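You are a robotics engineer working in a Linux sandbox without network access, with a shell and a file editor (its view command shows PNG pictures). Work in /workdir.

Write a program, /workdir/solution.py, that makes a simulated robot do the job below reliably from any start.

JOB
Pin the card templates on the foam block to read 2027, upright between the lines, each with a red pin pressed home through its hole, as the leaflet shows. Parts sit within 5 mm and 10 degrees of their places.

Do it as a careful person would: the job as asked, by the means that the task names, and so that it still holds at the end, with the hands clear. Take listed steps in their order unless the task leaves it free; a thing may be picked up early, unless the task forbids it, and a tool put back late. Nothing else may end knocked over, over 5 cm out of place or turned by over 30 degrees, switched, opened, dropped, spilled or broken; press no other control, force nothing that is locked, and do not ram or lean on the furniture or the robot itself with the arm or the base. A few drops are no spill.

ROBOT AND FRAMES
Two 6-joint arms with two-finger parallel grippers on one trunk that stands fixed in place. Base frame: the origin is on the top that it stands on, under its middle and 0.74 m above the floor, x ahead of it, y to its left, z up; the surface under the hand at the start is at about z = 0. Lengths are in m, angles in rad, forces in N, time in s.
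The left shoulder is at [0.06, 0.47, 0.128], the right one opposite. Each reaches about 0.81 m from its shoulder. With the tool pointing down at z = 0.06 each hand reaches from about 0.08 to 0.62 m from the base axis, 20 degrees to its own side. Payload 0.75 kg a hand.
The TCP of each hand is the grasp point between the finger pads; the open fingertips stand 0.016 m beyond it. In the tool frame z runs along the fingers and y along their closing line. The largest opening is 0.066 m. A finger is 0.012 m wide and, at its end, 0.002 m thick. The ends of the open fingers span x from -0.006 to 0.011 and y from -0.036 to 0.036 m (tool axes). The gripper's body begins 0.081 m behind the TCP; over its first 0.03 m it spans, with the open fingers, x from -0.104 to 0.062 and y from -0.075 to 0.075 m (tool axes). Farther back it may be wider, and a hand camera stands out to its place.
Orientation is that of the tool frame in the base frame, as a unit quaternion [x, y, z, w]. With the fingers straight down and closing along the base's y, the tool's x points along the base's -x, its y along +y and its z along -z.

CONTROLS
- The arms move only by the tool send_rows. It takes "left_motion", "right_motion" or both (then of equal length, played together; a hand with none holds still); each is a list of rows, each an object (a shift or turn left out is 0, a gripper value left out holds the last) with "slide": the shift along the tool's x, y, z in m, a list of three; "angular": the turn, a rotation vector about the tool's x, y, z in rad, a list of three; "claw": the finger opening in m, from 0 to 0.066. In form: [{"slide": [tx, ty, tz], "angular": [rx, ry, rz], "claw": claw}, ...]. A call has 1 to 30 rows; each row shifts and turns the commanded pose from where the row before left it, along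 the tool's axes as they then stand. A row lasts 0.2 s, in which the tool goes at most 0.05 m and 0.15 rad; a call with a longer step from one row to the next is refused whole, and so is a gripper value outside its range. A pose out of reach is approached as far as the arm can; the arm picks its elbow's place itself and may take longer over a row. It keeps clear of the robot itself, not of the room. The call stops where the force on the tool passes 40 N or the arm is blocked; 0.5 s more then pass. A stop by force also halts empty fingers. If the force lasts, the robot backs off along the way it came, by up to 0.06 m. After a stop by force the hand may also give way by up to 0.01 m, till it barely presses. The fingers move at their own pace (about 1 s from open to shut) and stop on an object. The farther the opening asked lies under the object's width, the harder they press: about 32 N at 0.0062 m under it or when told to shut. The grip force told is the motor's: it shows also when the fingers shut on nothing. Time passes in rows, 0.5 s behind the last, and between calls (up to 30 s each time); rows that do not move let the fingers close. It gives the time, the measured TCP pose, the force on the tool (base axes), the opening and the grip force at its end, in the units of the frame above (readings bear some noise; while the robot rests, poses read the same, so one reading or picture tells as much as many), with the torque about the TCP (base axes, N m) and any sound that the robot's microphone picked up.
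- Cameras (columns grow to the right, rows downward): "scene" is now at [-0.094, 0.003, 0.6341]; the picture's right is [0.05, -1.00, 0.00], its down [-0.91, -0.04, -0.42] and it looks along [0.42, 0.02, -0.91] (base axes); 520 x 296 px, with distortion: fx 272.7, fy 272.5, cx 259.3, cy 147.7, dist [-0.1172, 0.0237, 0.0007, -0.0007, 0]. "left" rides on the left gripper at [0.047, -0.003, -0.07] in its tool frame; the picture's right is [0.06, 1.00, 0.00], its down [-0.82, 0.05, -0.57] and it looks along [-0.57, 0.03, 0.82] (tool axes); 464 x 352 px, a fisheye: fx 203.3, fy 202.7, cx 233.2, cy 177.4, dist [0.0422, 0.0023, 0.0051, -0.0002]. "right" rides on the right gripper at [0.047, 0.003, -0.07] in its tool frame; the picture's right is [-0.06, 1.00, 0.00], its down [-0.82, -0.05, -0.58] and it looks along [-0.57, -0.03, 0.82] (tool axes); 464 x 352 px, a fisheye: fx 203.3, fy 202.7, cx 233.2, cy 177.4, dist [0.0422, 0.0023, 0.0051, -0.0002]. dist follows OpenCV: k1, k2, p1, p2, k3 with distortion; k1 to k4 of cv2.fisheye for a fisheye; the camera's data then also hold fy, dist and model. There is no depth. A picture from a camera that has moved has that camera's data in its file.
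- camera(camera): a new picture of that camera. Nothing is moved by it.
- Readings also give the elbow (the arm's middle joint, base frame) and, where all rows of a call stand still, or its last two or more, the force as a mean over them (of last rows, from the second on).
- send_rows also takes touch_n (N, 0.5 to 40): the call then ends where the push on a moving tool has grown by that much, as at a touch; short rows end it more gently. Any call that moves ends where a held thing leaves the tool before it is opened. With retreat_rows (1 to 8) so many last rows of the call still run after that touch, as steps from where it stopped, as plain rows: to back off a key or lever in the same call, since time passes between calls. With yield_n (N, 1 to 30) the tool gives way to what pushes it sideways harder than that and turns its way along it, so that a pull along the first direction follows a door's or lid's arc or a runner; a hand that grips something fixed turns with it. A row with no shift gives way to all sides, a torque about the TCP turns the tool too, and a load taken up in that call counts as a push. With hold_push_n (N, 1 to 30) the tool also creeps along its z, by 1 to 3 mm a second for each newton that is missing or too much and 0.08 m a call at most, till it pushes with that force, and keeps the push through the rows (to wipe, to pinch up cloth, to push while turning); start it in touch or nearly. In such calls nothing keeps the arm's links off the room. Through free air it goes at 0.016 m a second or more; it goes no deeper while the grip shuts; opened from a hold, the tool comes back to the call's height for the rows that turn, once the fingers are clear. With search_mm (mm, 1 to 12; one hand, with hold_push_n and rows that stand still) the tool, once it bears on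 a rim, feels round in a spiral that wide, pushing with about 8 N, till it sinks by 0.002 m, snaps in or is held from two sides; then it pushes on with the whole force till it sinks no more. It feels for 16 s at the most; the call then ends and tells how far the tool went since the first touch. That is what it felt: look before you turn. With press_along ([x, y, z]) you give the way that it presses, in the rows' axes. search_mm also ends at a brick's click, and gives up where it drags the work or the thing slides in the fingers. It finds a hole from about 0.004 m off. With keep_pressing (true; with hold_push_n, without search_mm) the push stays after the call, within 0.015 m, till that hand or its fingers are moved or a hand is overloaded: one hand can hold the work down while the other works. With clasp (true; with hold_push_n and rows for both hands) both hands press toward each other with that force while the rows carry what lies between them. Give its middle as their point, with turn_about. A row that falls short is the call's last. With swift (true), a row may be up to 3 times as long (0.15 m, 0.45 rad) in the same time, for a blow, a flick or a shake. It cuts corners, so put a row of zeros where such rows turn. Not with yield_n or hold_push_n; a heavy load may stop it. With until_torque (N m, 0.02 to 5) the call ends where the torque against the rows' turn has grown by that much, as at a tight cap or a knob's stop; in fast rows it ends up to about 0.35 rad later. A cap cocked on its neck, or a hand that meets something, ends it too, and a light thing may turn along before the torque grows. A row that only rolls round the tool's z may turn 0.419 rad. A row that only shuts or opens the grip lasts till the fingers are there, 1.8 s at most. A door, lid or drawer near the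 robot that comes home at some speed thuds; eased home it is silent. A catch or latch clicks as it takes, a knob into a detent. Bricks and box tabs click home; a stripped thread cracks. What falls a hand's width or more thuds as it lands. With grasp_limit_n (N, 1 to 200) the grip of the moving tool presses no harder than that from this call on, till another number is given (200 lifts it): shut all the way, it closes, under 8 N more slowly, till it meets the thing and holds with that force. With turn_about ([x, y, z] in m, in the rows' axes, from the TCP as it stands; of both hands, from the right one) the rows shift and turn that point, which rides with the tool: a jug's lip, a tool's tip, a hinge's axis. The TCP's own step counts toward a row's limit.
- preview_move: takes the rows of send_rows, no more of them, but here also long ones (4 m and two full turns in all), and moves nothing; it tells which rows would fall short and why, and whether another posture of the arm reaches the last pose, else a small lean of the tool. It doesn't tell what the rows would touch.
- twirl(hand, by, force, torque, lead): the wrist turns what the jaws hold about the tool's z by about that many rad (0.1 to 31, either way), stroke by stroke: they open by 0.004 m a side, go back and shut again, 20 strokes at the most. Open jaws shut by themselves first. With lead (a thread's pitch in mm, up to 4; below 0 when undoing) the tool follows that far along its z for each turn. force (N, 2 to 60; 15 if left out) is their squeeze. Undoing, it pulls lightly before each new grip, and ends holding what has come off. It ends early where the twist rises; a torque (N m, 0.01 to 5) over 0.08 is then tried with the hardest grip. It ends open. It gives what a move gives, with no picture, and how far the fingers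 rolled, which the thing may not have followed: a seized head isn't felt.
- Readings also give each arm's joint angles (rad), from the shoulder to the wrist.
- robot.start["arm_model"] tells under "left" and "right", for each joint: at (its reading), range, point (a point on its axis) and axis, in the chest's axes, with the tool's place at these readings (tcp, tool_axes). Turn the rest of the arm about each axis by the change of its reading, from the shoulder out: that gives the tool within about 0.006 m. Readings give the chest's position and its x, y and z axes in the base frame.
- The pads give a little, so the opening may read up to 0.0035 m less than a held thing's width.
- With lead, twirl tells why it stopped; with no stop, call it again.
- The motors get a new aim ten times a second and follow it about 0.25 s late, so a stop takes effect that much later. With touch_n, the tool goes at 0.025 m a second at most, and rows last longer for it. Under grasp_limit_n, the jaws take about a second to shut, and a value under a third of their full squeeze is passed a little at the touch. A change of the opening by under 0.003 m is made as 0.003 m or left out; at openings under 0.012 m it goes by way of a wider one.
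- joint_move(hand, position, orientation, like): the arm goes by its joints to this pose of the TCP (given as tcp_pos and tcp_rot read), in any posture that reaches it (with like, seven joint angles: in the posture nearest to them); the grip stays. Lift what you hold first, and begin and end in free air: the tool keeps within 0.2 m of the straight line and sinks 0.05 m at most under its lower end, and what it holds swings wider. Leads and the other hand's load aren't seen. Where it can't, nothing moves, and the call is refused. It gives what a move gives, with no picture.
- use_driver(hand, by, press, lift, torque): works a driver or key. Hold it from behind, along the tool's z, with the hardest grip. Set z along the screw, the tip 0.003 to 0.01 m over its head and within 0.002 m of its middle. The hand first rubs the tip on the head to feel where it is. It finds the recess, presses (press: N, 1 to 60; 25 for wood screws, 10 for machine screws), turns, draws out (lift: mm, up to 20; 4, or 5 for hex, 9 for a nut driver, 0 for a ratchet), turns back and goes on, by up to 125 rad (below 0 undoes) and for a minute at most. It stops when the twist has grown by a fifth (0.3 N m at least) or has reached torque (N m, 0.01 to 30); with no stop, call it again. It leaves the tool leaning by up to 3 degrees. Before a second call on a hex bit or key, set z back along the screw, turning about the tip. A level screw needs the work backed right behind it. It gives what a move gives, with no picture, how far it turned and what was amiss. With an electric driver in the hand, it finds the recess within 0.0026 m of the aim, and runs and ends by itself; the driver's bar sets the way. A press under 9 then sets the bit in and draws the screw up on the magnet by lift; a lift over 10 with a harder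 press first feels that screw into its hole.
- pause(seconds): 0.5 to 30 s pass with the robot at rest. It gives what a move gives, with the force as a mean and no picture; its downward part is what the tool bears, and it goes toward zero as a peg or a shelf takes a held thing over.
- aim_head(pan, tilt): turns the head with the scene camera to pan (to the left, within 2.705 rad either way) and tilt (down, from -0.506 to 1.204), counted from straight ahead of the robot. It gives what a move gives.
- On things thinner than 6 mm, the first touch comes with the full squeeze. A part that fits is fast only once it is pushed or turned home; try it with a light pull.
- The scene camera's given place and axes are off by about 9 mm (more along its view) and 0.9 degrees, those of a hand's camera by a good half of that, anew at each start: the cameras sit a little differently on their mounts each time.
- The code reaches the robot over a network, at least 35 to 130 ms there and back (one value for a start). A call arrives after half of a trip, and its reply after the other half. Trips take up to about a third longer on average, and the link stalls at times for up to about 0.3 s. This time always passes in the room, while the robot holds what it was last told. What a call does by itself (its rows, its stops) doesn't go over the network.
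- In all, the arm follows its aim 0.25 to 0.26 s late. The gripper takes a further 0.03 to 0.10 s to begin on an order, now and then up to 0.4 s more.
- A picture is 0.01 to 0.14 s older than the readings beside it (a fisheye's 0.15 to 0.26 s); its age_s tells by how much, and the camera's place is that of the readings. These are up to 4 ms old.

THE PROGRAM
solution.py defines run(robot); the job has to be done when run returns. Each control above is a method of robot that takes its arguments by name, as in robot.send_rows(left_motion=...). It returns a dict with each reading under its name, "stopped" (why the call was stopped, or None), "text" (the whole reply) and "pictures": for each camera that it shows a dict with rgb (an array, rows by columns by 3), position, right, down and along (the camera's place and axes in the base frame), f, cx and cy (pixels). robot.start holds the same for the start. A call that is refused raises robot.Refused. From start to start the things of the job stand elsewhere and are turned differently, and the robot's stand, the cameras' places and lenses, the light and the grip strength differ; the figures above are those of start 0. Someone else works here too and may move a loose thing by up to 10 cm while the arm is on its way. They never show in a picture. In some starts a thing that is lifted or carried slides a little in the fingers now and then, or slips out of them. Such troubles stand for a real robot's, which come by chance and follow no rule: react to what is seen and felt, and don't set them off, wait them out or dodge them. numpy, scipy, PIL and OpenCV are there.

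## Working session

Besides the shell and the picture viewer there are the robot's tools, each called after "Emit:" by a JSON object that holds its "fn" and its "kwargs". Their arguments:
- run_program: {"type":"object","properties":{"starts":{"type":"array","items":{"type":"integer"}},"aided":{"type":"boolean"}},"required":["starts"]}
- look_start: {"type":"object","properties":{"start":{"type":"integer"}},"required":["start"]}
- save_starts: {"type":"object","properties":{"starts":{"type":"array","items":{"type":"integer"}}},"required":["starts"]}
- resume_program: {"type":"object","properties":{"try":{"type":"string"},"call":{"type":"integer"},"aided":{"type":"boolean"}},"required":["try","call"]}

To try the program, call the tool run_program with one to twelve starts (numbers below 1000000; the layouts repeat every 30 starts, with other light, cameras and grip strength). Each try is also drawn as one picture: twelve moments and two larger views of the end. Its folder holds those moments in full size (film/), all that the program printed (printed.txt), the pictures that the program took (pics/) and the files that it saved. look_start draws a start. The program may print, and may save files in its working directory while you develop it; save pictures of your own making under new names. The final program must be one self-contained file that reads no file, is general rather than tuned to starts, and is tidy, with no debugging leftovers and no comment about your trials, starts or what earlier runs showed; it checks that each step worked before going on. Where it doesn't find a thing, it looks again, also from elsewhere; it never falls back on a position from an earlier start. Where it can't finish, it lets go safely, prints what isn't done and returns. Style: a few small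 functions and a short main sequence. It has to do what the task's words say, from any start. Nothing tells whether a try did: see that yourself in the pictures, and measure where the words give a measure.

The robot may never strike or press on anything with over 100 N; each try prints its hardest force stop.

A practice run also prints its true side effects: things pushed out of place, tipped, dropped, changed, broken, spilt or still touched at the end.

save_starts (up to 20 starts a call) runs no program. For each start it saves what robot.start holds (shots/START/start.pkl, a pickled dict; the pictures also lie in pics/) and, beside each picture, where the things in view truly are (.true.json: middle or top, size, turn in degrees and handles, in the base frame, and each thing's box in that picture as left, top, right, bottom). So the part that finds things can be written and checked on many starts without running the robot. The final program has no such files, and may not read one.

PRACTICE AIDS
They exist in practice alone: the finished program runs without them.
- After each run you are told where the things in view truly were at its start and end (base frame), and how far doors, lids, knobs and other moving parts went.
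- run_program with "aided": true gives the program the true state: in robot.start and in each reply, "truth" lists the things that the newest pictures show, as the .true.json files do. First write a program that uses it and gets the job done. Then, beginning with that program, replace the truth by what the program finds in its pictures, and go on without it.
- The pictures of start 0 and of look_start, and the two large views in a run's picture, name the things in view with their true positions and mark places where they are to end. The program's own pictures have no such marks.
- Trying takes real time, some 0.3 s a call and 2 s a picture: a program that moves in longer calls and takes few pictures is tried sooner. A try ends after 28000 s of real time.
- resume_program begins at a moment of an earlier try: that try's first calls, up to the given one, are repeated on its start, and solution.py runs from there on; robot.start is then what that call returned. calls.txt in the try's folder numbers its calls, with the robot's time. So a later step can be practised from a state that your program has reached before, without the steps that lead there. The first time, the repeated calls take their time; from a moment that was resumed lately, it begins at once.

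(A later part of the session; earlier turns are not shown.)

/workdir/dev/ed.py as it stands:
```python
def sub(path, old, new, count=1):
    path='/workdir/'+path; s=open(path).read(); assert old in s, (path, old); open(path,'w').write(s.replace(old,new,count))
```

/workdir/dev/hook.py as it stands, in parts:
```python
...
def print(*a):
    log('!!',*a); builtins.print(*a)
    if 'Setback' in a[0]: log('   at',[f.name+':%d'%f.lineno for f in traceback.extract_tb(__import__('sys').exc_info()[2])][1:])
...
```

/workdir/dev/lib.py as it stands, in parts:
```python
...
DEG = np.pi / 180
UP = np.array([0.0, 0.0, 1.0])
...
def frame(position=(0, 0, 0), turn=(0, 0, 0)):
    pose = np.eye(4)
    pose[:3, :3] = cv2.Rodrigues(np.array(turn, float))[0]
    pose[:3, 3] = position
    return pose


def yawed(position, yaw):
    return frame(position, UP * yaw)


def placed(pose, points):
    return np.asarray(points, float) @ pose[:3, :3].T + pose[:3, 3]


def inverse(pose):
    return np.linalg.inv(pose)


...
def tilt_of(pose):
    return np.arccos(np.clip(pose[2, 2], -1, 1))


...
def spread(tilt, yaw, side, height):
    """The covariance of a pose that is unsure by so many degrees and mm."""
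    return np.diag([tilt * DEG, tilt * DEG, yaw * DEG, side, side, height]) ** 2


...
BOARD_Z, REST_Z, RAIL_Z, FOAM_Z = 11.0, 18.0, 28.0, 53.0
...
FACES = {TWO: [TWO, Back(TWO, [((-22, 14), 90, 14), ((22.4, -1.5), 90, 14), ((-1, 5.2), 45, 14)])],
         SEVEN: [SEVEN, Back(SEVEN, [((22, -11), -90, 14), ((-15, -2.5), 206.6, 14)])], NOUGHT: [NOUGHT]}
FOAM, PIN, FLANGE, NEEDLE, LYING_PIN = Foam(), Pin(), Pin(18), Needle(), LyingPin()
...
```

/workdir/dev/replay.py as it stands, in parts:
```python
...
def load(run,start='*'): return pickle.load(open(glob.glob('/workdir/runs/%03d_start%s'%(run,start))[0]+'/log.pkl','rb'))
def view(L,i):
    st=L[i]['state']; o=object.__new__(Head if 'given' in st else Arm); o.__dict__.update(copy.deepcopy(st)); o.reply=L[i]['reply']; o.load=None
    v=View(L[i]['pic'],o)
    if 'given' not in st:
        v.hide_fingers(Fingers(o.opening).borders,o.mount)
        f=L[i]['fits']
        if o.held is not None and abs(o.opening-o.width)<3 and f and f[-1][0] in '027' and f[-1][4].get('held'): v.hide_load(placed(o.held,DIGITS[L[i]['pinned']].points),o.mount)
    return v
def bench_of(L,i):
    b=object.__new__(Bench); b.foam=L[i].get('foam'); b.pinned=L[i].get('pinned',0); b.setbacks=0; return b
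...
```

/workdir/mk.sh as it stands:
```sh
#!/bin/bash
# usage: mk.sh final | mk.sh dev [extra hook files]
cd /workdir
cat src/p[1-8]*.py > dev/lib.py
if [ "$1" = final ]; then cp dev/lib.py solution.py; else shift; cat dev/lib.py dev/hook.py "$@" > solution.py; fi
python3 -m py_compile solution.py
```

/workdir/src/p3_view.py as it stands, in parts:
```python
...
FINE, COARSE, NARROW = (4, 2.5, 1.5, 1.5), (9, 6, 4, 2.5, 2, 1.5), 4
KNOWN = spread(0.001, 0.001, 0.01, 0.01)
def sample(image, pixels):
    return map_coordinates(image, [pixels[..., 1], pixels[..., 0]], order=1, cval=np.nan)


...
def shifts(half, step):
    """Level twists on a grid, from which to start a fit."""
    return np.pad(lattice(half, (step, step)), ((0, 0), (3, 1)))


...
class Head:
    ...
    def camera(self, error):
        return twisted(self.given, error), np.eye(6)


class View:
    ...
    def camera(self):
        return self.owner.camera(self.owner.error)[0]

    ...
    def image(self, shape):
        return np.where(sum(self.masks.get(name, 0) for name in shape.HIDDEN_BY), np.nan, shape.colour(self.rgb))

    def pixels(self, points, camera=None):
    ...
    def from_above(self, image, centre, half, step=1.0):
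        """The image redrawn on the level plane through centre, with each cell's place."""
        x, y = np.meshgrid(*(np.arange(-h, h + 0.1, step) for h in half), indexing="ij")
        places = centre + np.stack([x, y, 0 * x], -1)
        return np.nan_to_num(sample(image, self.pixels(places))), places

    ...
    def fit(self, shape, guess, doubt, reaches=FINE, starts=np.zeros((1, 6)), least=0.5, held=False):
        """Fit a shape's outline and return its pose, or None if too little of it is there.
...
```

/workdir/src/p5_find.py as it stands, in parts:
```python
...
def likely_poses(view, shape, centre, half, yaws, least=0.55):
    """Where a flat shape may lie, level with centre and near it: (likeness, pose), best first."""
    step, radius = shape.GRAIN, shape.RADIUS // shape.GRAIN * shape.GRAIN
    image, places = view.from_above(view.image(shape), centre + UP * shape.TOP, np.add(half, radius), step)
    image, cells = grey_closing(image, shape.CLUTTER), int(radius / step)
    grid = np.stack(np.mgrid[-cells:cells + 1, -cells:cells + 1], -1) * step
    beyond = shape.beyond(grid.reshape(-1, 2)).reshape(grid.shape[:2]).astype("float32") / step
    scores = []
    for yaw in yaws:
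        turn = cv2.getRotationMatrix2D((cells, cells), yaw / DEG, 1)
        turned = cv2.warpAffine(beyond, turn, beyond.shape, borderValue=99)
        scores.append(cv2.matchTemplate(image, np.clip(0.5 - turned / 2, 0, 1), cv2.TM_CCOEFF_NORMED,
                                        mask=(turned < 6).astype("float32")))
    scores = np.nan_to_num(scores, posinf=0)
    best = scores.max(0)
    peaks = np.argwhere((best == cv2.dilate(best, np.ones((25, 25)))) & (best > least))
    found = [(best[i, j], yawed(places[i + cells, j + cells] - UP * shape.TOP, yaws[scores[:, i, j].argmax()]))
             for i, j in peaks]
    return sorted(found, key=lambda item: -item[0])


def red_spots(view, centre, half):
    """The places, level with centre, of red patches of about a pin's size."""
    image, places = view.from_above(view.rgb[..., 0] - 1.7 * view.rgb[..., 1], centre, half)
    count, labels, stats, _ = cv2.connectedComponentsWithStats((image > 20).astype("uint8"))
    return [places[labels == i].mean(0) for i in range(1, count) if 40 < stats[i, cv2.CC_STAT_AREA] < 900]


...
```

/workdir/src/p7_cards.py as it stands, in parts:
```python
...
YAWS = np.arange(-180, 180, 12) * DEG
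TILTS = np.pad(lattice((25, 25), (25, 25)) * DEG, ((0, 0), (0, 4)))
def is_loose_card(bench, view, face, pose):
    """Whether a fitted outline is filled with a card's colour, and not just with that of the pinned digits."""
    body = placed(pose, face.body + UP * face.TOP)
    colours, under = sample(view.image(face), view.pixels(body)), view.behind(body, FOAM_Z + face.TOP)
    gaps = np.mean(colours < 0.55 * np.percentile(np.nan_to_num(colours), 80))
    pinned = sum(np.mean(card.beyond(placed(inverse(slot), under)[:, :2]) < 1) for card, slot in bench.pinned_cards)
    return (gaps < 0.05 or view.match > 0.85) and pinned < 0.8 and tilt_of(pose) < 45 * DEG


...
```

View /tmp/m.png

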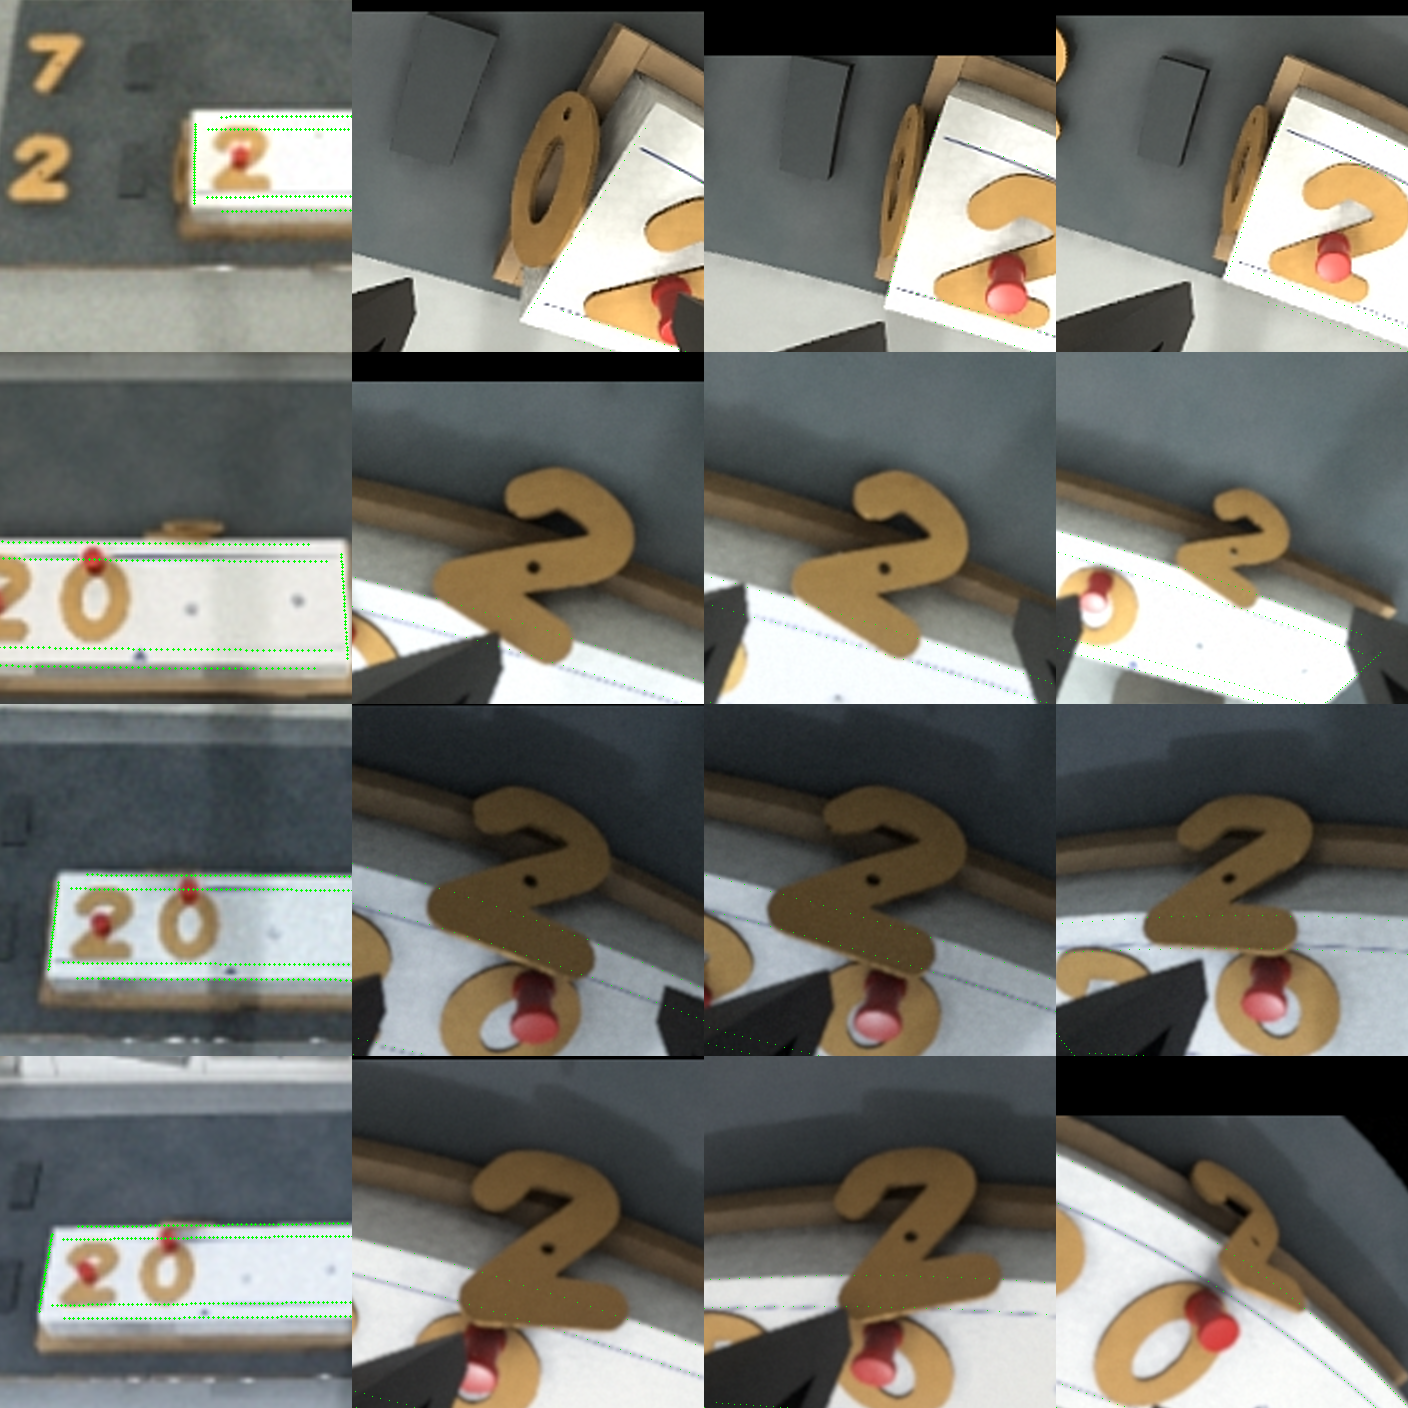

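```bash
cd /workdir && ls dev; cat dev/ed.py; ls -d runs/*/ | grep -v start | head; grep -l "resum" dev/*.py; ls runs | grep -E "^0(29|3[2-6]|40)"; nproc; grep -n "from_above\|likely_poses" src/*.py
```

```text
a1.py
a2.py
a3.py
a4.py
a5.py
a6.py
a7.py
a8.py
askew.py
b1.py
base.py
c1.py
c10.py
c11.py
c12.py
c13.py
c14.out
c14.py
c2.py
c3.py
c4.py
c5.py
c7.py
c8.py
c9.py
cov.py
drop.py
drop2.py
e1.py
ed.py
ff.py
flip.py
fp.py
g.npy
gap.py
hook.py
inject.py
k1.py
kin.py
lean.py
leanset.py
lib.py
lib_old.py
m1.py
mont.py
n1.py
n2.py
n3.py
n3a.out
n3b.out
n4.py
n5.py
n6.py
n7.py
n7_0.pkl
n7_1.pkl
n8.py
n8_0.pkl
n8_1.pkl
n9.py
plot.py
prev.py
q1.py
q2.py
q3.py
q4.py
q5.py
q6.py
q7.out
q7.py
q7a.out
q7a.py
qg.py
r1.py
replay.py
s1.py
s2.py
s3.py
s4.py
s5.py
s6.py
s7.py
s8.py
s9.py
sl.py
sum.sh
t1.py
vis0.py
x0.py
x1.py
x2.py
x3.py
x4.py
def sub(path, old, new, count=1):
    path='/workdir/'+path; s=open(path).read(); assert old in s, (path, old); open(path,'w').write(s.replace(old,new,count))
029_start108
040_start1
040_start2
2
src/p3_view.py:101:    def from_above(self, image, centre, half, step=1.0):
src/p5_find.py:5:def likely_poses(view, shape, centre, half, yaws, least=0.55):
src/p5_find.py:8:    image, places = view.from_above(view.image(shape), centre + UP * shape.TOP, np.add(half, radius), step)
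src/p5_find.py:28:    image, places = view.from_above(view.rgb[..., 0] - 1.7 * view.rgb[..., 1], centre, half)
src/p5_find.py:35:        for _, guess in likely_poses(view, FOAM, np.array([200, 0, FOAM_Z]), (150, 220), np.arange(-45, 46, 5) * DEG):
src/p7_cards.py:93:        for _, guess in likely_poses(view, face, place, (25, 25), YAWS, 0.35)[:2]:
src/p7_cards.py:119:        for likeness, guess in likely_poses(view, face, placed(bench.foam, (40, 0, -25)), (165, 370), YAWS, 0.45):
```

```bash
cd /workdir && python3 - <<'E'
import sys; sys.path.insert(0,'dev')
from ed import sub
sub('src/p3_view.py','''    def from_above(self, image, centre, half, step=1.0):
        """The image redrawn on the level plane through centre, with each cell's place."""
        x, y = np.meshgrid(*(np.arange(-h, h + 0.1, step) for h in half), indexing="ij")
        places = centre + np.stack([x, y, 0 * x], -1)
        return np.nan_to_num(sample(image, self.pixels(places))), places
''','''    def square_on(self, image, plane, half, step=1.0):
        """The image redrawn on the x-y plane of a pose, with each cell's place in that plane."""
        x, y = np.meshgrid(*(np.arange(-h, h + 0.1, step) for h in half), indexing="ij")
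        places = np.stack([x, y, 0 * x], -1)
        return np.nan_to_num(sample(image, self.pixels(placed(plane, places)))), places
''')
sub('src/p5_find.py','''def likely_poses(view, shape, centre, half, yaws, least=0.55):
    """Where a flat shape may lie, level with centre and near it: (likeness, pose), best first."""''','''def likely_poses(view, shape, plane, half, yaws, least=0.55):
    """Where a flat shape may lie on a patch of a plane: (likeness, pose), best first."""''')
sub('src/p5_find.py','view.from_above(view.image(shape), centre + UP * shape.TOP, np.add(half, radius), step)','view.square_on(view.image(shape), plane @ frame(UP * shape.TOP), np.add(half, radius), step)')
sub('src/p5_find.py','''    found = [(best[i, j], yawed(places[i + cells, j + cells] - UP * shape.TOP, yaws[scores[:, i, j].argmax()]))
             for i, j in peaks]
''','''    found = [(best[i, j], plane @ yawed(places[i + cells, j + cells], yaws[scores[:, i, j].argmax()]))
             for i, j in peaks]
''')
sub('src/p5_find.py','view.from_above(view.rgb[..., 0] - 1.7 * view.rgb[..., 1], centre, half)','view.square_on(view.rgb[..., 0] - 1.7 * view.rgb[..., 1], frame(centre), half)')
sub('src/p5_find.py','return [places[labels == i].mean(0) for','return [centre + places[labels == i].mean(0) for')
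sub('src/p5_find.py','np.array([200, 0, FOAM_Z]), (150','frame((200, 0, FOAM_Z)), (150')
sub('src/p7_cards.py','likely_poses(view, face, place, (25','likely_poses(view, face, frame(place), (25')
sub('src/p7_cards.py','likely_poses(view, face, placed(bench.foam, (40, 0, -25)), (165','likely_poses(view, face, bench.foam @ frame((40, 0, -25)), (165')
E
./mk.sh dev; cat > dev/lean2.py <<'E'
import sys,time; sys.path.insert(0,'/workdir/dev')
from replay import *
SIDES=[(yawed(0, yaw * DEG) @ frame((depth + 9, 0, -17), (0, 62 * DEG, 0)), (16, length)) for yaw, depth, length in ((0, 42, 132), (90, 132, 42), (-90, 132, 42), (180, 42, 132))]
ims=[]
for st in map(int,sys.argv[1:]):
    L=load(47,st); seen=[]
    last=[t for e in L[::-1] for t in (e['truth'] or []) if 'card' in t['name'] and 45<t['tilt']<135][0]
    c=np.array(last['centre'])*1000; print(st,last)
    idx=[i for i,e in enumerate(L) if any(np.linalg.norm(np.array(t['centre'])*1000-c)<2 for t in e['truth'] or []) and 'given' not in e['state']]
    for i in idx:
        v=view(L,i); p=v.pixels(c); d=np.linalg.norm(v.camera[:3,3]-c)
        if d>230 or not all(np.linalg.norm(v.camera[:3,3]-s)>20 for s in seen): continue
        seen.append(v.camera[:3,3]); b=bench_of(L,i)
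        f=v.fit(FOAM, b.foam, KNOWN, (14, *COARSE[:4]), shifts((10, 10), 10))
        print(i,'cam',placed(inverse(b.foam),v.camera[:3,3]).round(),'px',p.round(),'foam',f is not None,round(v.match,2))
        for k,(pl,half) in enumerate(SIDES):
            pl=b.foam@pl; eye=placed(inverse(pl),v.camera[:3,3])
            if eye[2]<30: continue
            for face in FACES[b.card]:
                t=time.time(); G=likely_poses(v,face,pl,half,YAWS,0.35)[:2]; t=time.time()-t
                for lk,g in G:
                    pose=v.fit(face,g,spread(15,10,10,10),COARSE,TILTS,least=0.5,held=True)
                    if pose is not None or lk>0.6:
                        print('     side',k,face.name,'%.2f m=%.2f'%(lk,v.match), *(() if pose is None else ((pose[:3,3]-c).round(1),'tilt %.0f'%(tilt_of(pose)/DEG),is_loose_card(b,v,face,pose))),'t%.1f'%t)
E
sed -i 's/tilt_of(pose) < 45 \* DEG/tilt_of(pose) < 80 * DEG/' src/p7_cards.py; ./mk.sh dev; (python3 dev/lean2.py 10 18 > /tmp/a.txt & python3 dev/lean2.py 22 26 > /tmp/b.txt; wait); cat /tmp/a.txt /tmp/b.txt | cut -c1-150
```

```text
10 {'name': 'punched card nought', 'centre': [0.232, 0.04, 0.032], 'size': [0.045, 0.058, 0.002], 'yaw': -45.0, 'tilt': 71, 'foot_top_z': [0.003, 0.06
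63 cam [ 97. 127. 146.] px [181. 112.] foam True 0.97
     side 1 0 0.45 m=0.65 [ 10.  -10.3  22. ] tilt 72 False t0.1
65 cam [ 68. 281.  91.] px [347. 150.] foam True 0.89
     side 1 0 0.45 m=0.96 [ 0.6 -7.3  0.9] tilt 73 True t0.1
70 cam [ 54. 227. 157.] px [293.  71.] foam True 1.0
     side 1 0 0.75 m=0.93 [-0.2 -9.1 -2. ] tilt 69 True t0.1
71 cam [ 59. 167.  93.] px [227.  82.] foam True 0.97
     side 1 0 0.57 m=0.79 [ 1.3 -7.9  2.3] tilt 71 True t0.1
72 cam [ 71. 125. 119.] px [167.  60.] foam True 0.99
107 cam [ 67. 126. 148.] px [190.  80.] foam True 0.98
     side 1 0 0.42 m=0.67 [ 4.4 -7.1 14.4] tilt 71 True t0.1
111 cam [151. 208.  90.] px [234. 181.] foam True 0.89
     side 1 0 0.70 m=0.85 [ 0.8 -5.9 -0.3] tilt 71 True t0.1
115 cam [-26. 180.  94.] px [330. -36.] foam True 1.0
123 cam [-65.  -6.  71.] px [-52.  45.] foam False 0.0
159 cam [-28. 237.  93.] px [405.  29.] foam True 0.97
     side 1 0 0.40 m=0.93 [-0.1 -5.1  1.1] tilt 68 True t0.1
18 {'name': 'punched card two', 'centre': [0.188, 0.022, 0.035], 'size': [0.046, 0.059, 0.002], 'yaw': -100.0, 'tilt': 53, 'foot_top_z': [0.007, 0.063
174 cam [  69. -148.  151.] px [114.  92.] foam True 0.95
     side 0 2 0.67 m=0.96 [-7.2 -4.5 -3.7] tilt 54 True t0.2
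     side 0 overturned 2 0.46 m=0.56 [-10.4 -93.2  13.7] tilt 95 False t0.2
     side 0 overturned 2 0.46 m=0.67 [-7.2 -5.1 -3.3] tilt 54 False t0.2
     side 2 overturned 2 0.46 m=0.62 [ -34.1 -118.2   57.4] tilt 87 False t0.1
175 cam [ 71. 131. 140.] px [381. 106.] foam True 0.92
     side 0 2 0.69 m=0.94 [-8.4 -9.3 -9. ] tilt 54 True t0.2
     side 0 overturned 2 0.47 m=0.66 [ -8.6 -10.5  -9.6] tilt 54 False t0.2
     side 1 2 0.47 m=0.56 [-33.6 156.3  41.7] tilt 81 False t0.1
177 cam [ 55. 117. 120.] px [399.  76.] foam True 0.92
     side 0 2 0.61 m=0.90 [-7.2 -8.6 -5.5] tilt 54 True t0.1
     side 1 overturned 2 0.44 m=0.63 [-46.1 152.2  38.4] tilt 79 True t0.1
179 cam [ 57.  58. 120.] px [349.  34.] foam True 0.93
183 cam [  29. -144.   80.] px [-0. 39.] foam True 0.97
     side 2 2 0.37 m=0.52 [ -70.2 -117.9   -4.3] tilt 92 False t0.1
     side 2 overturned 2 0.41 m=0.63 [ -68.  -117.6    3.7] tilt 84 False t0.1
185 cam [ 69. -31. 100.] px [213. -72.] foam True 0.98
     side 0 overturned 2 0.50 m=0.51 [-11.1 -74.4  -2.1] tilt 86 False t0.2
189 cam [ 99.   0. 116.] px [244.  42.] foam True 0.95
     side 0 2 0.69 m=0.98 [-7.3 -6.2 -3.1] tilt 52 True t0.2
190 cam [179. 138.  91.] px [328. 187.] foam True 0.95
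     side 1 overturned 2 0.39 m=0.52 [ -5.9 159.5  18.3] tilt 87 False t0.1
193 cam [ 37. 160.  92.] px [451. 104.] foam True 0.91
     side 0 overturned 2 0.43 m=0.53 [-16.  113.6  22.7] tilt 83 False t0.2
194 cam [100. 145.  93.] px [392. 143.] foam True 0.89
     side 0 2 0.57 m=0.99 [-7.9 -8.7 -3.4] tilt 53 True t0.2
     side 0 overturned 2 0.46 m=0.55 [-6.3 -2.7  0.2] tilt 45 False t0.2
195 cam [ 82. 163.  88.] px [415. 143.] foam True 0.91
     side 0 2 0.56 m=0.99 [-7.7 -7.5 -2. ] tilt 53 True t0.2
196 cam [111. -60.  88.] px [136.  43.] foam True 0.93
     side 0 2 0.84 m=0.94 [-8.3 -6.8 -3.4] tilt 53 True t0.2
     side 0 overturned 2 0.57 m=0.59 [-7.4 -7.4 -1.9] tilt 57 False t0.2
197 cam [ 62.  27. 141.] px [311. -42.] foam True 0.99
     side 0 overturned 2 0.49 m=0.58 [-11.8 -62.5   0.6] tilt 93 False t0.2
198 cam [ 30. 112. 114.] px [421.  50.] foam True 0.93
     side 1 2 0.49 m=0.60 [-66.  155.6  12.9] tilt 76 True t0.1
     side 1 overturned 2 0.44 m=0.56 [-65.9 152.2  30.4] tilt 77 True t0.1
200 cam [ 70.  88. 117.] px [366.  69.] foam True 0.92
     side 0 2 0.60 m=0.95 [-7.1 -7.5 -4. ] tilt 53 True t0.2
201 cam [  41. -162.   94.] px [33. 82.] foam True 0.94
     side 0 2 0.54 m=0.87 [-6.8 -5.  -2.2] tilt 53 True t0.2
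     side 0 overturned 2 0.47 m=0.51 [-10.9   3.5   2. ] tilt 72 True t0.2
     side 0 overturned 2 0.44 m=0.51 [-14.5 -75.4   5.7] tilt 85 False t0.2
203 cam [122. -31.  88.] px [178.  73.] foam True 0.94
     side 0 2 0.87 m=1.00 [-9.6 -7.3 -4.7] tilt 52 True t0.2
     side 0 overturned 2 0.62 m=0.54 [-8.8 -7.5 -3.6] tilt 53 False t0.2
204 cam [156.  25. 159.] px [240.  92.] foam True 0.93
     side 0 2 0.82 m=0.99 [-9.  -6.9 -4.9] tilt 51 True t0.2
     side 0 overturned 2 0.60 m=0.63 [-9.4 -7.4 -5.5] tilt 51 False t0.1
207 cam [  93. -159.   93.] px [ 85. 127.] foam True 0.9
     side 0 2 0.77 m=0.97 [-8.8 -3.2 -4.9] tilt 53 True t0.2
     side 0 overturned 2 0.56 m=0.65 [-8.6 -4.1 -4.4] tilt 54 False t0.2
209 cam [  93. -144.  148.] px [129. 111.] foam True 0.94
     side 0 2 0.81 m=0.96 [-12.9  -3.9  -7.7] tilt 54 True t0.2
     side 0 overturned 2 0.58 m=0.66 [-12.5  -5.5  -5.9] tilt 54 False t0.2
     side 2 overturned 2 0.46 m=0.53 [ -43.4 -115.8   35.7] tilt 85 False t0.1
     side 2 overturned 2 0.45 m=0.58 [ -33.7 -116.1   39.9] tilt 85 False t0.1
210 cam [ 95. 126. 144.] px [360. 125.] foam True 0.96
     side 0 2 0.65 m=0.92 [-11.6  -7.6  -4.9] tilt 53 True t0.2
     side 0 overturned 2 0.45 m=0.56 [-11.7  -6.9  -3. ] tilt 52 False t0.2
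     side 1 2 0.45 m=0.60 [-27.5 154.3  47.1] tilt 80 False t0.1
     side 1 2 0.44 m=0.55 [-29.  154.8  46.9] tilt 81 False t0.1
236 cam [  72. -158.  117.] px [78. 86.] foam True 0.94
     side 0 2 0.68 m=0.97 [-10.5  -5.5  -3.5] tilt 53 True t0.2
     side 0 2 0.44 m=0.57 [-12.4 -87.2  11.4] tilt 98 False t0.2
     side 0 overturned 2 0.48 m=0.67 [-10.4  -7.   -2.2] tilt 54 False t0.2
     side 2 overturned 2 0.44 m=0.58 [ -36.5 -123.2   41.4] tilt 91 False t0.1
237 cam [129.   5.  91.] px [231.  97.] foam True 0.92
     side 0 2 0.79 m=1.00 [-10.7  -8.1  -2.5] tilt 51 True t0.2
     side 0 overturned 2 0.57 m=0.57 [-10.5  -8.1  -2.1] tilt 51 False t0.2
241 cam [ 99. -33.  92.] px [189.  27.] foam True 0.92
     side 0 2 0.79 m=0.99 [-11.6  -8.2  -4.3] tilt 53 True t0.2
     side 0 overturned 2 0.51 m=0.58 [-11.4  -8.4  -3.6] tilt 53 False t0.2
22 {'name': 'punched card two', 'centre': [0.23, 0.043, 0.038], 'size': [0.046, 0.059, 0.002], 'yaw': -92.0, 'tilt': 66, 'foot_top_z': [0.01, 0.067]}
91 cam [  70. -132.  133.] px [ 81. 134.] foam True 0.9
     side 0 2 0.59 m=0.75 [ 2.5  0.2 -3. ] tilt 67 True t0.2
     side 0 overturned 2 0.52 m=0.57 [ 2.5 -0.2 -3.3] tilt 67 True t0.2
     side 2 overturned 2 0.41 m=0.55 [ -16.9 -177.    42.1] tilt 82 False t0.1
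92 cam [ 74. 131. 136.] px [327.  89.] foam True 0.92
     side 0 2 0.67 m=0.87 [ 1.6 -0.8 -7.8] tilt 67 True t0.2
     side 0 overturned 2 0.52 m=0.59 [ 1.5 -1.5 -7.8] tilt 67 False t0.2
     side 1 2 0.44 m=0.54 [-14.5  91.5  43.5] tilt 81 False t0.1
94 cam [ 57. 119. 115.] px [331.  57.] foam True 0.91
     side 0 2 0.68 m=0.85 [ 3.1  0.1 -3.7] tilt 67 True t0.2
     side 0 overturned 2 0.53 m=0.59 [ 2.8 -1.3 -5. ] tilt 67 False t0.2
97 cam [ 60.  50. 113.] px [236.   9.] foam True 0.88
     side 0 2 0.58 m=0.93 [ 4.3  0.3 -2.7] tilt 63 True t0.2
     side 0 2 0.44 m=0.50 [   6.  -131.5    0.3] tilt 93 False t0.2
     side 0 overturned 2 0.42 m=0.62 [ 3.7  0.1 -2.4] tilt 64 True t0.2
104 cam [182.  17.  83.] px [136. 158.] foam True 0.98
107 cam [153.  15.  85.] px [135. 131.] foam True 0.97
     side 0 2 0.61 m=0.94 [ 2.8  0.5 -1.8] tilt 65 True t0.2
108 cam [  10. -134.   92.] px [  4. 100.] foam True 0.96
     side 2 overturned 2 0.45 m=0.77 [ -39.1 -178.5   36.4] tilt 83 False t0.1
112 cam [102. 142.  85.] px [329. 132.] foam True 0.9
     side 0 2 0.57 m=0.94 [ 0.9  0.  -3.7] tilt 66 True t0.2
     side 1 overturned 2 0.41 m=0.51 [-42.1  97.4  -4.3] tilt 90 False t0.1
113 cam [ 36. 161.  90.] px [414.  81.] foam True 0.88
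     side 0 2 0.55 m=0.72 [ 3.6  0.2 -1.5] tilt 66 True t0.2
     side 0 overturned 2 0.43 m=0.54 [ 3.7 -1.7 -2.4] tilt 66 False t0.2
114 cam [  53. -102.  114.] px [72. 99.] foam True 0.91
     side 0 2 0.61 m=0.66 [ 3.4  2.3 -2.6] tilt 66 True t0.2
     side 0 overturned 2 0.55 m=0.57 [ 3.4 -0.1 -0.7] tilt 66 True t0.2
115 cam [ 87. 157.  90.] px [357. 124.] foam True 0.88
     side 0 2 0.72 m=0.84 [ 1.7 -0.5 -4. ] tilt 66 True t0.2
     side 0 overturned 2 0.52 m=0.52 [ 2.   0.2 -2.4] tilt 66 False t0.2
     side 1 2 0.44 m=0.59 [-39.7  98.6  -7.9] tilt 96 False t0.1
     side 1 overturned 2 0.43 m=0.51 [-12.9 102.   21.4] tilt 97 False t0.1
116 cam [108.  12.  96.] px [174.  94.] foam True 0.9
     side 0 2 0.76 m=0.92 [ 3.3  0.9 -1.6] tilt 64 True t0.2
     side 0 overturned 2 0.58 m=0.53 [ 3.3  0.4 -1.1] tilt 64 False t0.2
117 cam [ 49.  23. 161.] px [206. -34.] foam True 0.98
118 cam [ 32. 113. 113.] px [351.  17.] foam True 0.92
     side 0 2 0.58 m=0.71 [ 4.3  1.1 -0.2] tilt 65 True t0.2
     side 0 overturned 2 0.41 m=0.63 [ -1.4 -60.6  21.9] tilt 80 False t0.2
     side 1 2 0.49 m=0.55 [-51.4  92.4   3.1] tilt 75 False t0.1
120 cam [ 71.  90. 112.] px [287.  49.] foam True 0.92
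     side 0 2 0.79 m=0.90 [ 3.6  0.2 -1.7] tilt 65 True t0.2
     side 0 overturned 2 0.61 m=0.56 [ 3.6 -0.1 -1.5] tilt 65 False t0.2
121 cam [ 100. -140.   86.] px [ 79. 165.] foam True 0.95
122 cam [  36. -156.   86.] px [ 15. 132.] foam True 0.97
     side 0 2 0.41 m=0.58 [   1.  -131.2   11.6] tilt 82 False t0.2
     side 0 overturned 2 0.39 m=0.52 [   1.5 -131.5    7.7] tilt 82 False t0.2
123 cam [ 60. -25. 109.] px [107. -31.] foam True 0.99
     side 0 overturned 2 0.47 m=0.60 [   5.3 -132.1   -5.7] tilt 93 False t0.2
     side 0 overturned 2 0.39 m=0.60 [   6.  -107.4    1.5] tilt 93 False t0.2
126 cam [159.  23. 153.] px [167.  91.] foam True 0.94
     side 0 2 0.77 m=0.85 [ 0.7  0.8 -5.4] tilt 62 True t0.2
127 cam [98. 67. 87.] px [233.  87.] foam True 0.88
     side 0 2 0.73 m=0.78 [ 2.4  1.2 -2.6] tilt 65 True t0.2
133 cam [101. 131. 137.] px [307. 116.] foam True 0.9
     side 0 2 0.64 m=0.93 [ 1.5  1.  -4.6] tilt 66 True t0.2
     side 0 overturned 2 0.48 m=0.53 [ 1.9  1.5 -2.1] tilt 66 False t0.2
141 cam [167. 201.  86.] px [323. 194.] foam True 0.9
161 cam [ 81.  59. 111.] px [235.  41.] foam True 0.93
     side 0 2 0.78 m=0.86 [ 2.8  1.2 -2.5] tilt 65 True t0.2
     side 0 overturned 2 0.59 m=0.56 [ 2.7  0.9 -2.5] tilt 65 False t0.2
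187 cam [154. 110.  84.] px [256. 164.] foam True 0.84
     side 0 2 0.74 m=0.79 [-0.2 -0.1 -2.9] tilt 65 True t0.2
201 cam [109.  40.  87.] px [185.  89.] foam True 0.9
     side 0 2 0.72 m=0.77 [ 1.9  2.1 -2.3] tilt 65 True t0.2
225 cam [ 140. -101.   83.] px [137. 182.] foam True 0.96
231 cam [ 42. 138.  88.] px [420.  24.] foam True 0.96
     side 1 overturned 2 0.35 m=0.50 [-7.7 93.2 56. ] tilt 85 False t0.1
306 cam [190.  38.  83.] px [ 78. 134.] foam True 0.91
     side 0 2 0.73 m=0.95 [-1.7 -2.7 -3.6] tilt 60 True t0.2
26 {'name': 'punched card two', 'centre': [0.282, 0.124, 0.037], 'size': [0.046, 0.059, 0.002], 'yaw': -84.0, 'tilt': 65, 'foot_top_z': [0.006, 0.068]
94 cam [  91. -136.  138.] px [ 98. 135.] foam True 0.94
     side 0 2 0.73 m=0.90 [ 1.4 -6.7 -4.5] tilt 65 True t0.2
     side 0 overturned 2 0.61 m=0.58 [ 0.9 -5.6 -6.3] tilt 65 False t0.2
95 cam [ 86. 125. 141.] px [328. 108.] foam True 0.92
     side 0 2 0.84 m=0.96 [ 2.5 -7.4 -2.8] tilt 64 True t0.2
     side 0 overturned 2 0.65 m=0.65 [ 2.2 -8.9 -4.7] tilt 64 False t0.2
     side 1 2 0.43 m=0.62 [-13.4 100.9  47.8] tilt 80 False t0.1
     side 1 2 0.42 m=0.51 [-16.3 101.6  43.5] tilt 81 False t0.1
97 cam [ 58. 114. 115.] px [344.  58.] foam True 0.94
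     side 0 2 0.78 m=0.93 [ 2.9 -7.8 -2.7] tilt 65 True t0.1
     side 0 overturned 2 0.63 m=0.61 [ 2.9 -8.5 -3.5] tilt 64 False t0.2
     side 1 2 0.44 m=0.87 [-35.9 100.4  21.3] tilt 78 True t0.1
104 cam [ 60. -72. 111.] px [ 62. -42.] foam True 0.99
     side 0 overturned 2 0.51 m=0.54 [   6.  -133.4    1. ] tilt 82 False t0.1
106 cam [ 57.  60. 109.] px [275.  15.] foam True 0.94
     side 0 2 0.61 m=0.89 [ 3.7 -6.8 -0.8] tilt 63 True t0.2
     side 0 2 0.43 m=0.50 [   6.3 -116.9   -0.1] tilt 92 False t0.2
107 cam [180. -63.  80.] px [ 68. 137.] foam True 0.93
     side 0 2 0.67 m=1.00 [-1.8 -8.6 -4.1] tilt 63 True t0.2
109 cam [194. 157.  85.] px [287. 202.] foam True 0.8
     side 0 2 0.74 m=0.86 [ 2.8 -8.4 -1. ] tilt 62 True t0.2
     side 0 overturned 2 0.55 m=0.54 [ 1.6 -9.  -2. ] tilt 64 False t0.2
113 cam [ 65. -14. 109.] px [151. -22.] foam True 0.99
     side 0 2 0.41 m=0.55 [  6.7 -80.9   5.8] tilt 95 False t0.2
     side 0 overturned 2 0.47 m=0.59 [   5.7 -126.4  -10.7] tilt 95 False t0.2
     side 0 overturned 2 0.43 m=0.59 [  7.5 -93.4  13. ] tilt 95 False t0.2
115 cam [ 40. 136.  86.] px [433.  24.] foam True 1.0
     side 1 2 0.47 m=0.59 [-48.8 106.9   5.7] tilt 87 False t0.1
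116 cam [ 59.  28. 113.] px [220.  -5.] foam True 0.95
     side 0 2 0.45 m=0.50 [   6.4 -117.7   -3.2] tilt 93 False t0.2
     side 0 2 0.45 m=1.00 [ 5.4 -9.6 -3.6] tilt 57 True t0.2
     side 0 overturned 2 0.42 m=0.80 [ 5.9 -8.4 -1.1] tilt 57 True t0.2
117 cam [ 87. 157.  81.] px [371. 136.] foam True 0.85
     side 0 2 0.81 m=0.93 [ 2.3 -8.  -2.4] tilt 64 True t0.2
     side 0 overturned 2 0.63 m=0.63 [ 2.1 -8.9 -3.2] tilt 64 False t0.2
     side 0 overturned 2 0.41 m=0.50 [ 8.3 68.  -4. ] tilt 107 False t0.2
118 cam [ 83.  42. 109.] px [230.  41.] foam True 0.95
     side 0 2 0.86 m=0.94 [ 3.1 -7.5 -1.7] tilt 63 True t0.2
     side 0 overturned 2 0.68 m=0.58 [ 2.9 -7.9 -2.3] tilt 63 False t0.2
119 cam [ 48.  23. 152.] px [228. -28.] foam True 1.0
120 cam [ 34. 112. 111.] px [367.  28.] foam True 0.93
     side 0 2 0.67 m=0.85 [ 3.4 -8.4 -2. ] tilt 64 True t0.2
     side 0 2 0.44 m=0.51 [  1.4 -90.1   1.1] tilt 79 True t0.2
     side 0 overturned 2 0.52 m=0.60 [  3.8 -12.   -5.6] tilt 64 False t0.2
122 cam [ 66.  87. 109.] px [310.  47.] foam True 0.92
     side 0 2 0.84 m=0.95 [ 3.2 -7.7 -1.9] tilt 64 True t0.2
     side 0 overturned 2 0.68 m=0.59 [ 3.2 -8.2 -2.3] tilt 64 False t0.2
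123 cam [  32. -112.   85.] px [-20. -76.] foam True 0.7
124 cam [  96. -104.   85.] px [-1. 31.] foam True 1.0
126 cam [112.  -1.  90.] px [177.  98.] foam True 0.91
     side 0 2 0.85 m=0.88 [ 3.2 -7.2 -0.7] tilt 64 True t0.2
     side 0 overturned 2 0.63 m=0.50 t0.2
127 cam [104. 140.  81.] px [339. 143.] foam True 0.93
     side 0 2 0.50 m=0.97 [ 0.1 -6.9 -4.3] tilt 66 True t0.2
128 cam [160.  25. 153.] px [182.  94.] foam True 0.93
     side 0 2 0.82 m=0.90 [ 1.5 -7.  -3.7] tilt 63 True t0.2
     side 0 overturned 2 0.60 m=0.57 [ 0.9 -7.4 -4.9] tilt 62 False t0.2
143 cam [ 63. 197.  82.] px [417. 142.] foam True 0.89
     side 0 2 0.74 m=0.90 [ 2.4 -6.6 -2.6] tilt 65 True t0.2
     side 0 overturned 2 0.58 m=0.66 [ 2.3 -8.  -3.5] tilt 64 False t0.2
     side 0 overturned 2 0.43 m=0.51 [  1.2 -78.4 -16. ] tilt 87 False t0.2
144 cam [ 14. -95.  87.] px [   8. -118.] foam True 0.69
149 cam [ 62. -42. 111.] px [106. -30.] foam True 0.99
     side 0 2 0.40 m=0.55 [   6.6 -106.5    9.9] tilt 94 False t0.2
     side 0 overturned 2 0.47 m=0.62 [   5.8 -123.7   -4.6] tilt 94 False t0.2
     side 0 overturned 2 0.43 m=0.56 [   6.  -117.1    1.6] tilt 94 False t0.2
239 cam [109.  31.  85.] px [193.  86.] foam True 0.93
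     side 0 2 0.78 m=0.90 [-1.1 -1.1 -3.4] tilt 64 True t0.2
285 cam [ 107. -135.  127.] px [107. 154.] foam True 0.99
     side 0 2 0.45 m=0.56 [ 11.7 -17.3  16.6] tilt 80 False t0.2
     side 0 overturned 2 0.49 m=0.57 [  8.6 -10.    7.9] tilt 75 False t0.2
     side 2 overturned 2 0.44 m=0.52 [  -9.3 -164.7   34.9] tilt 83 False t0.1
340 cam [156. -49.  76.] px [15. 51.] foam True 0.9
```

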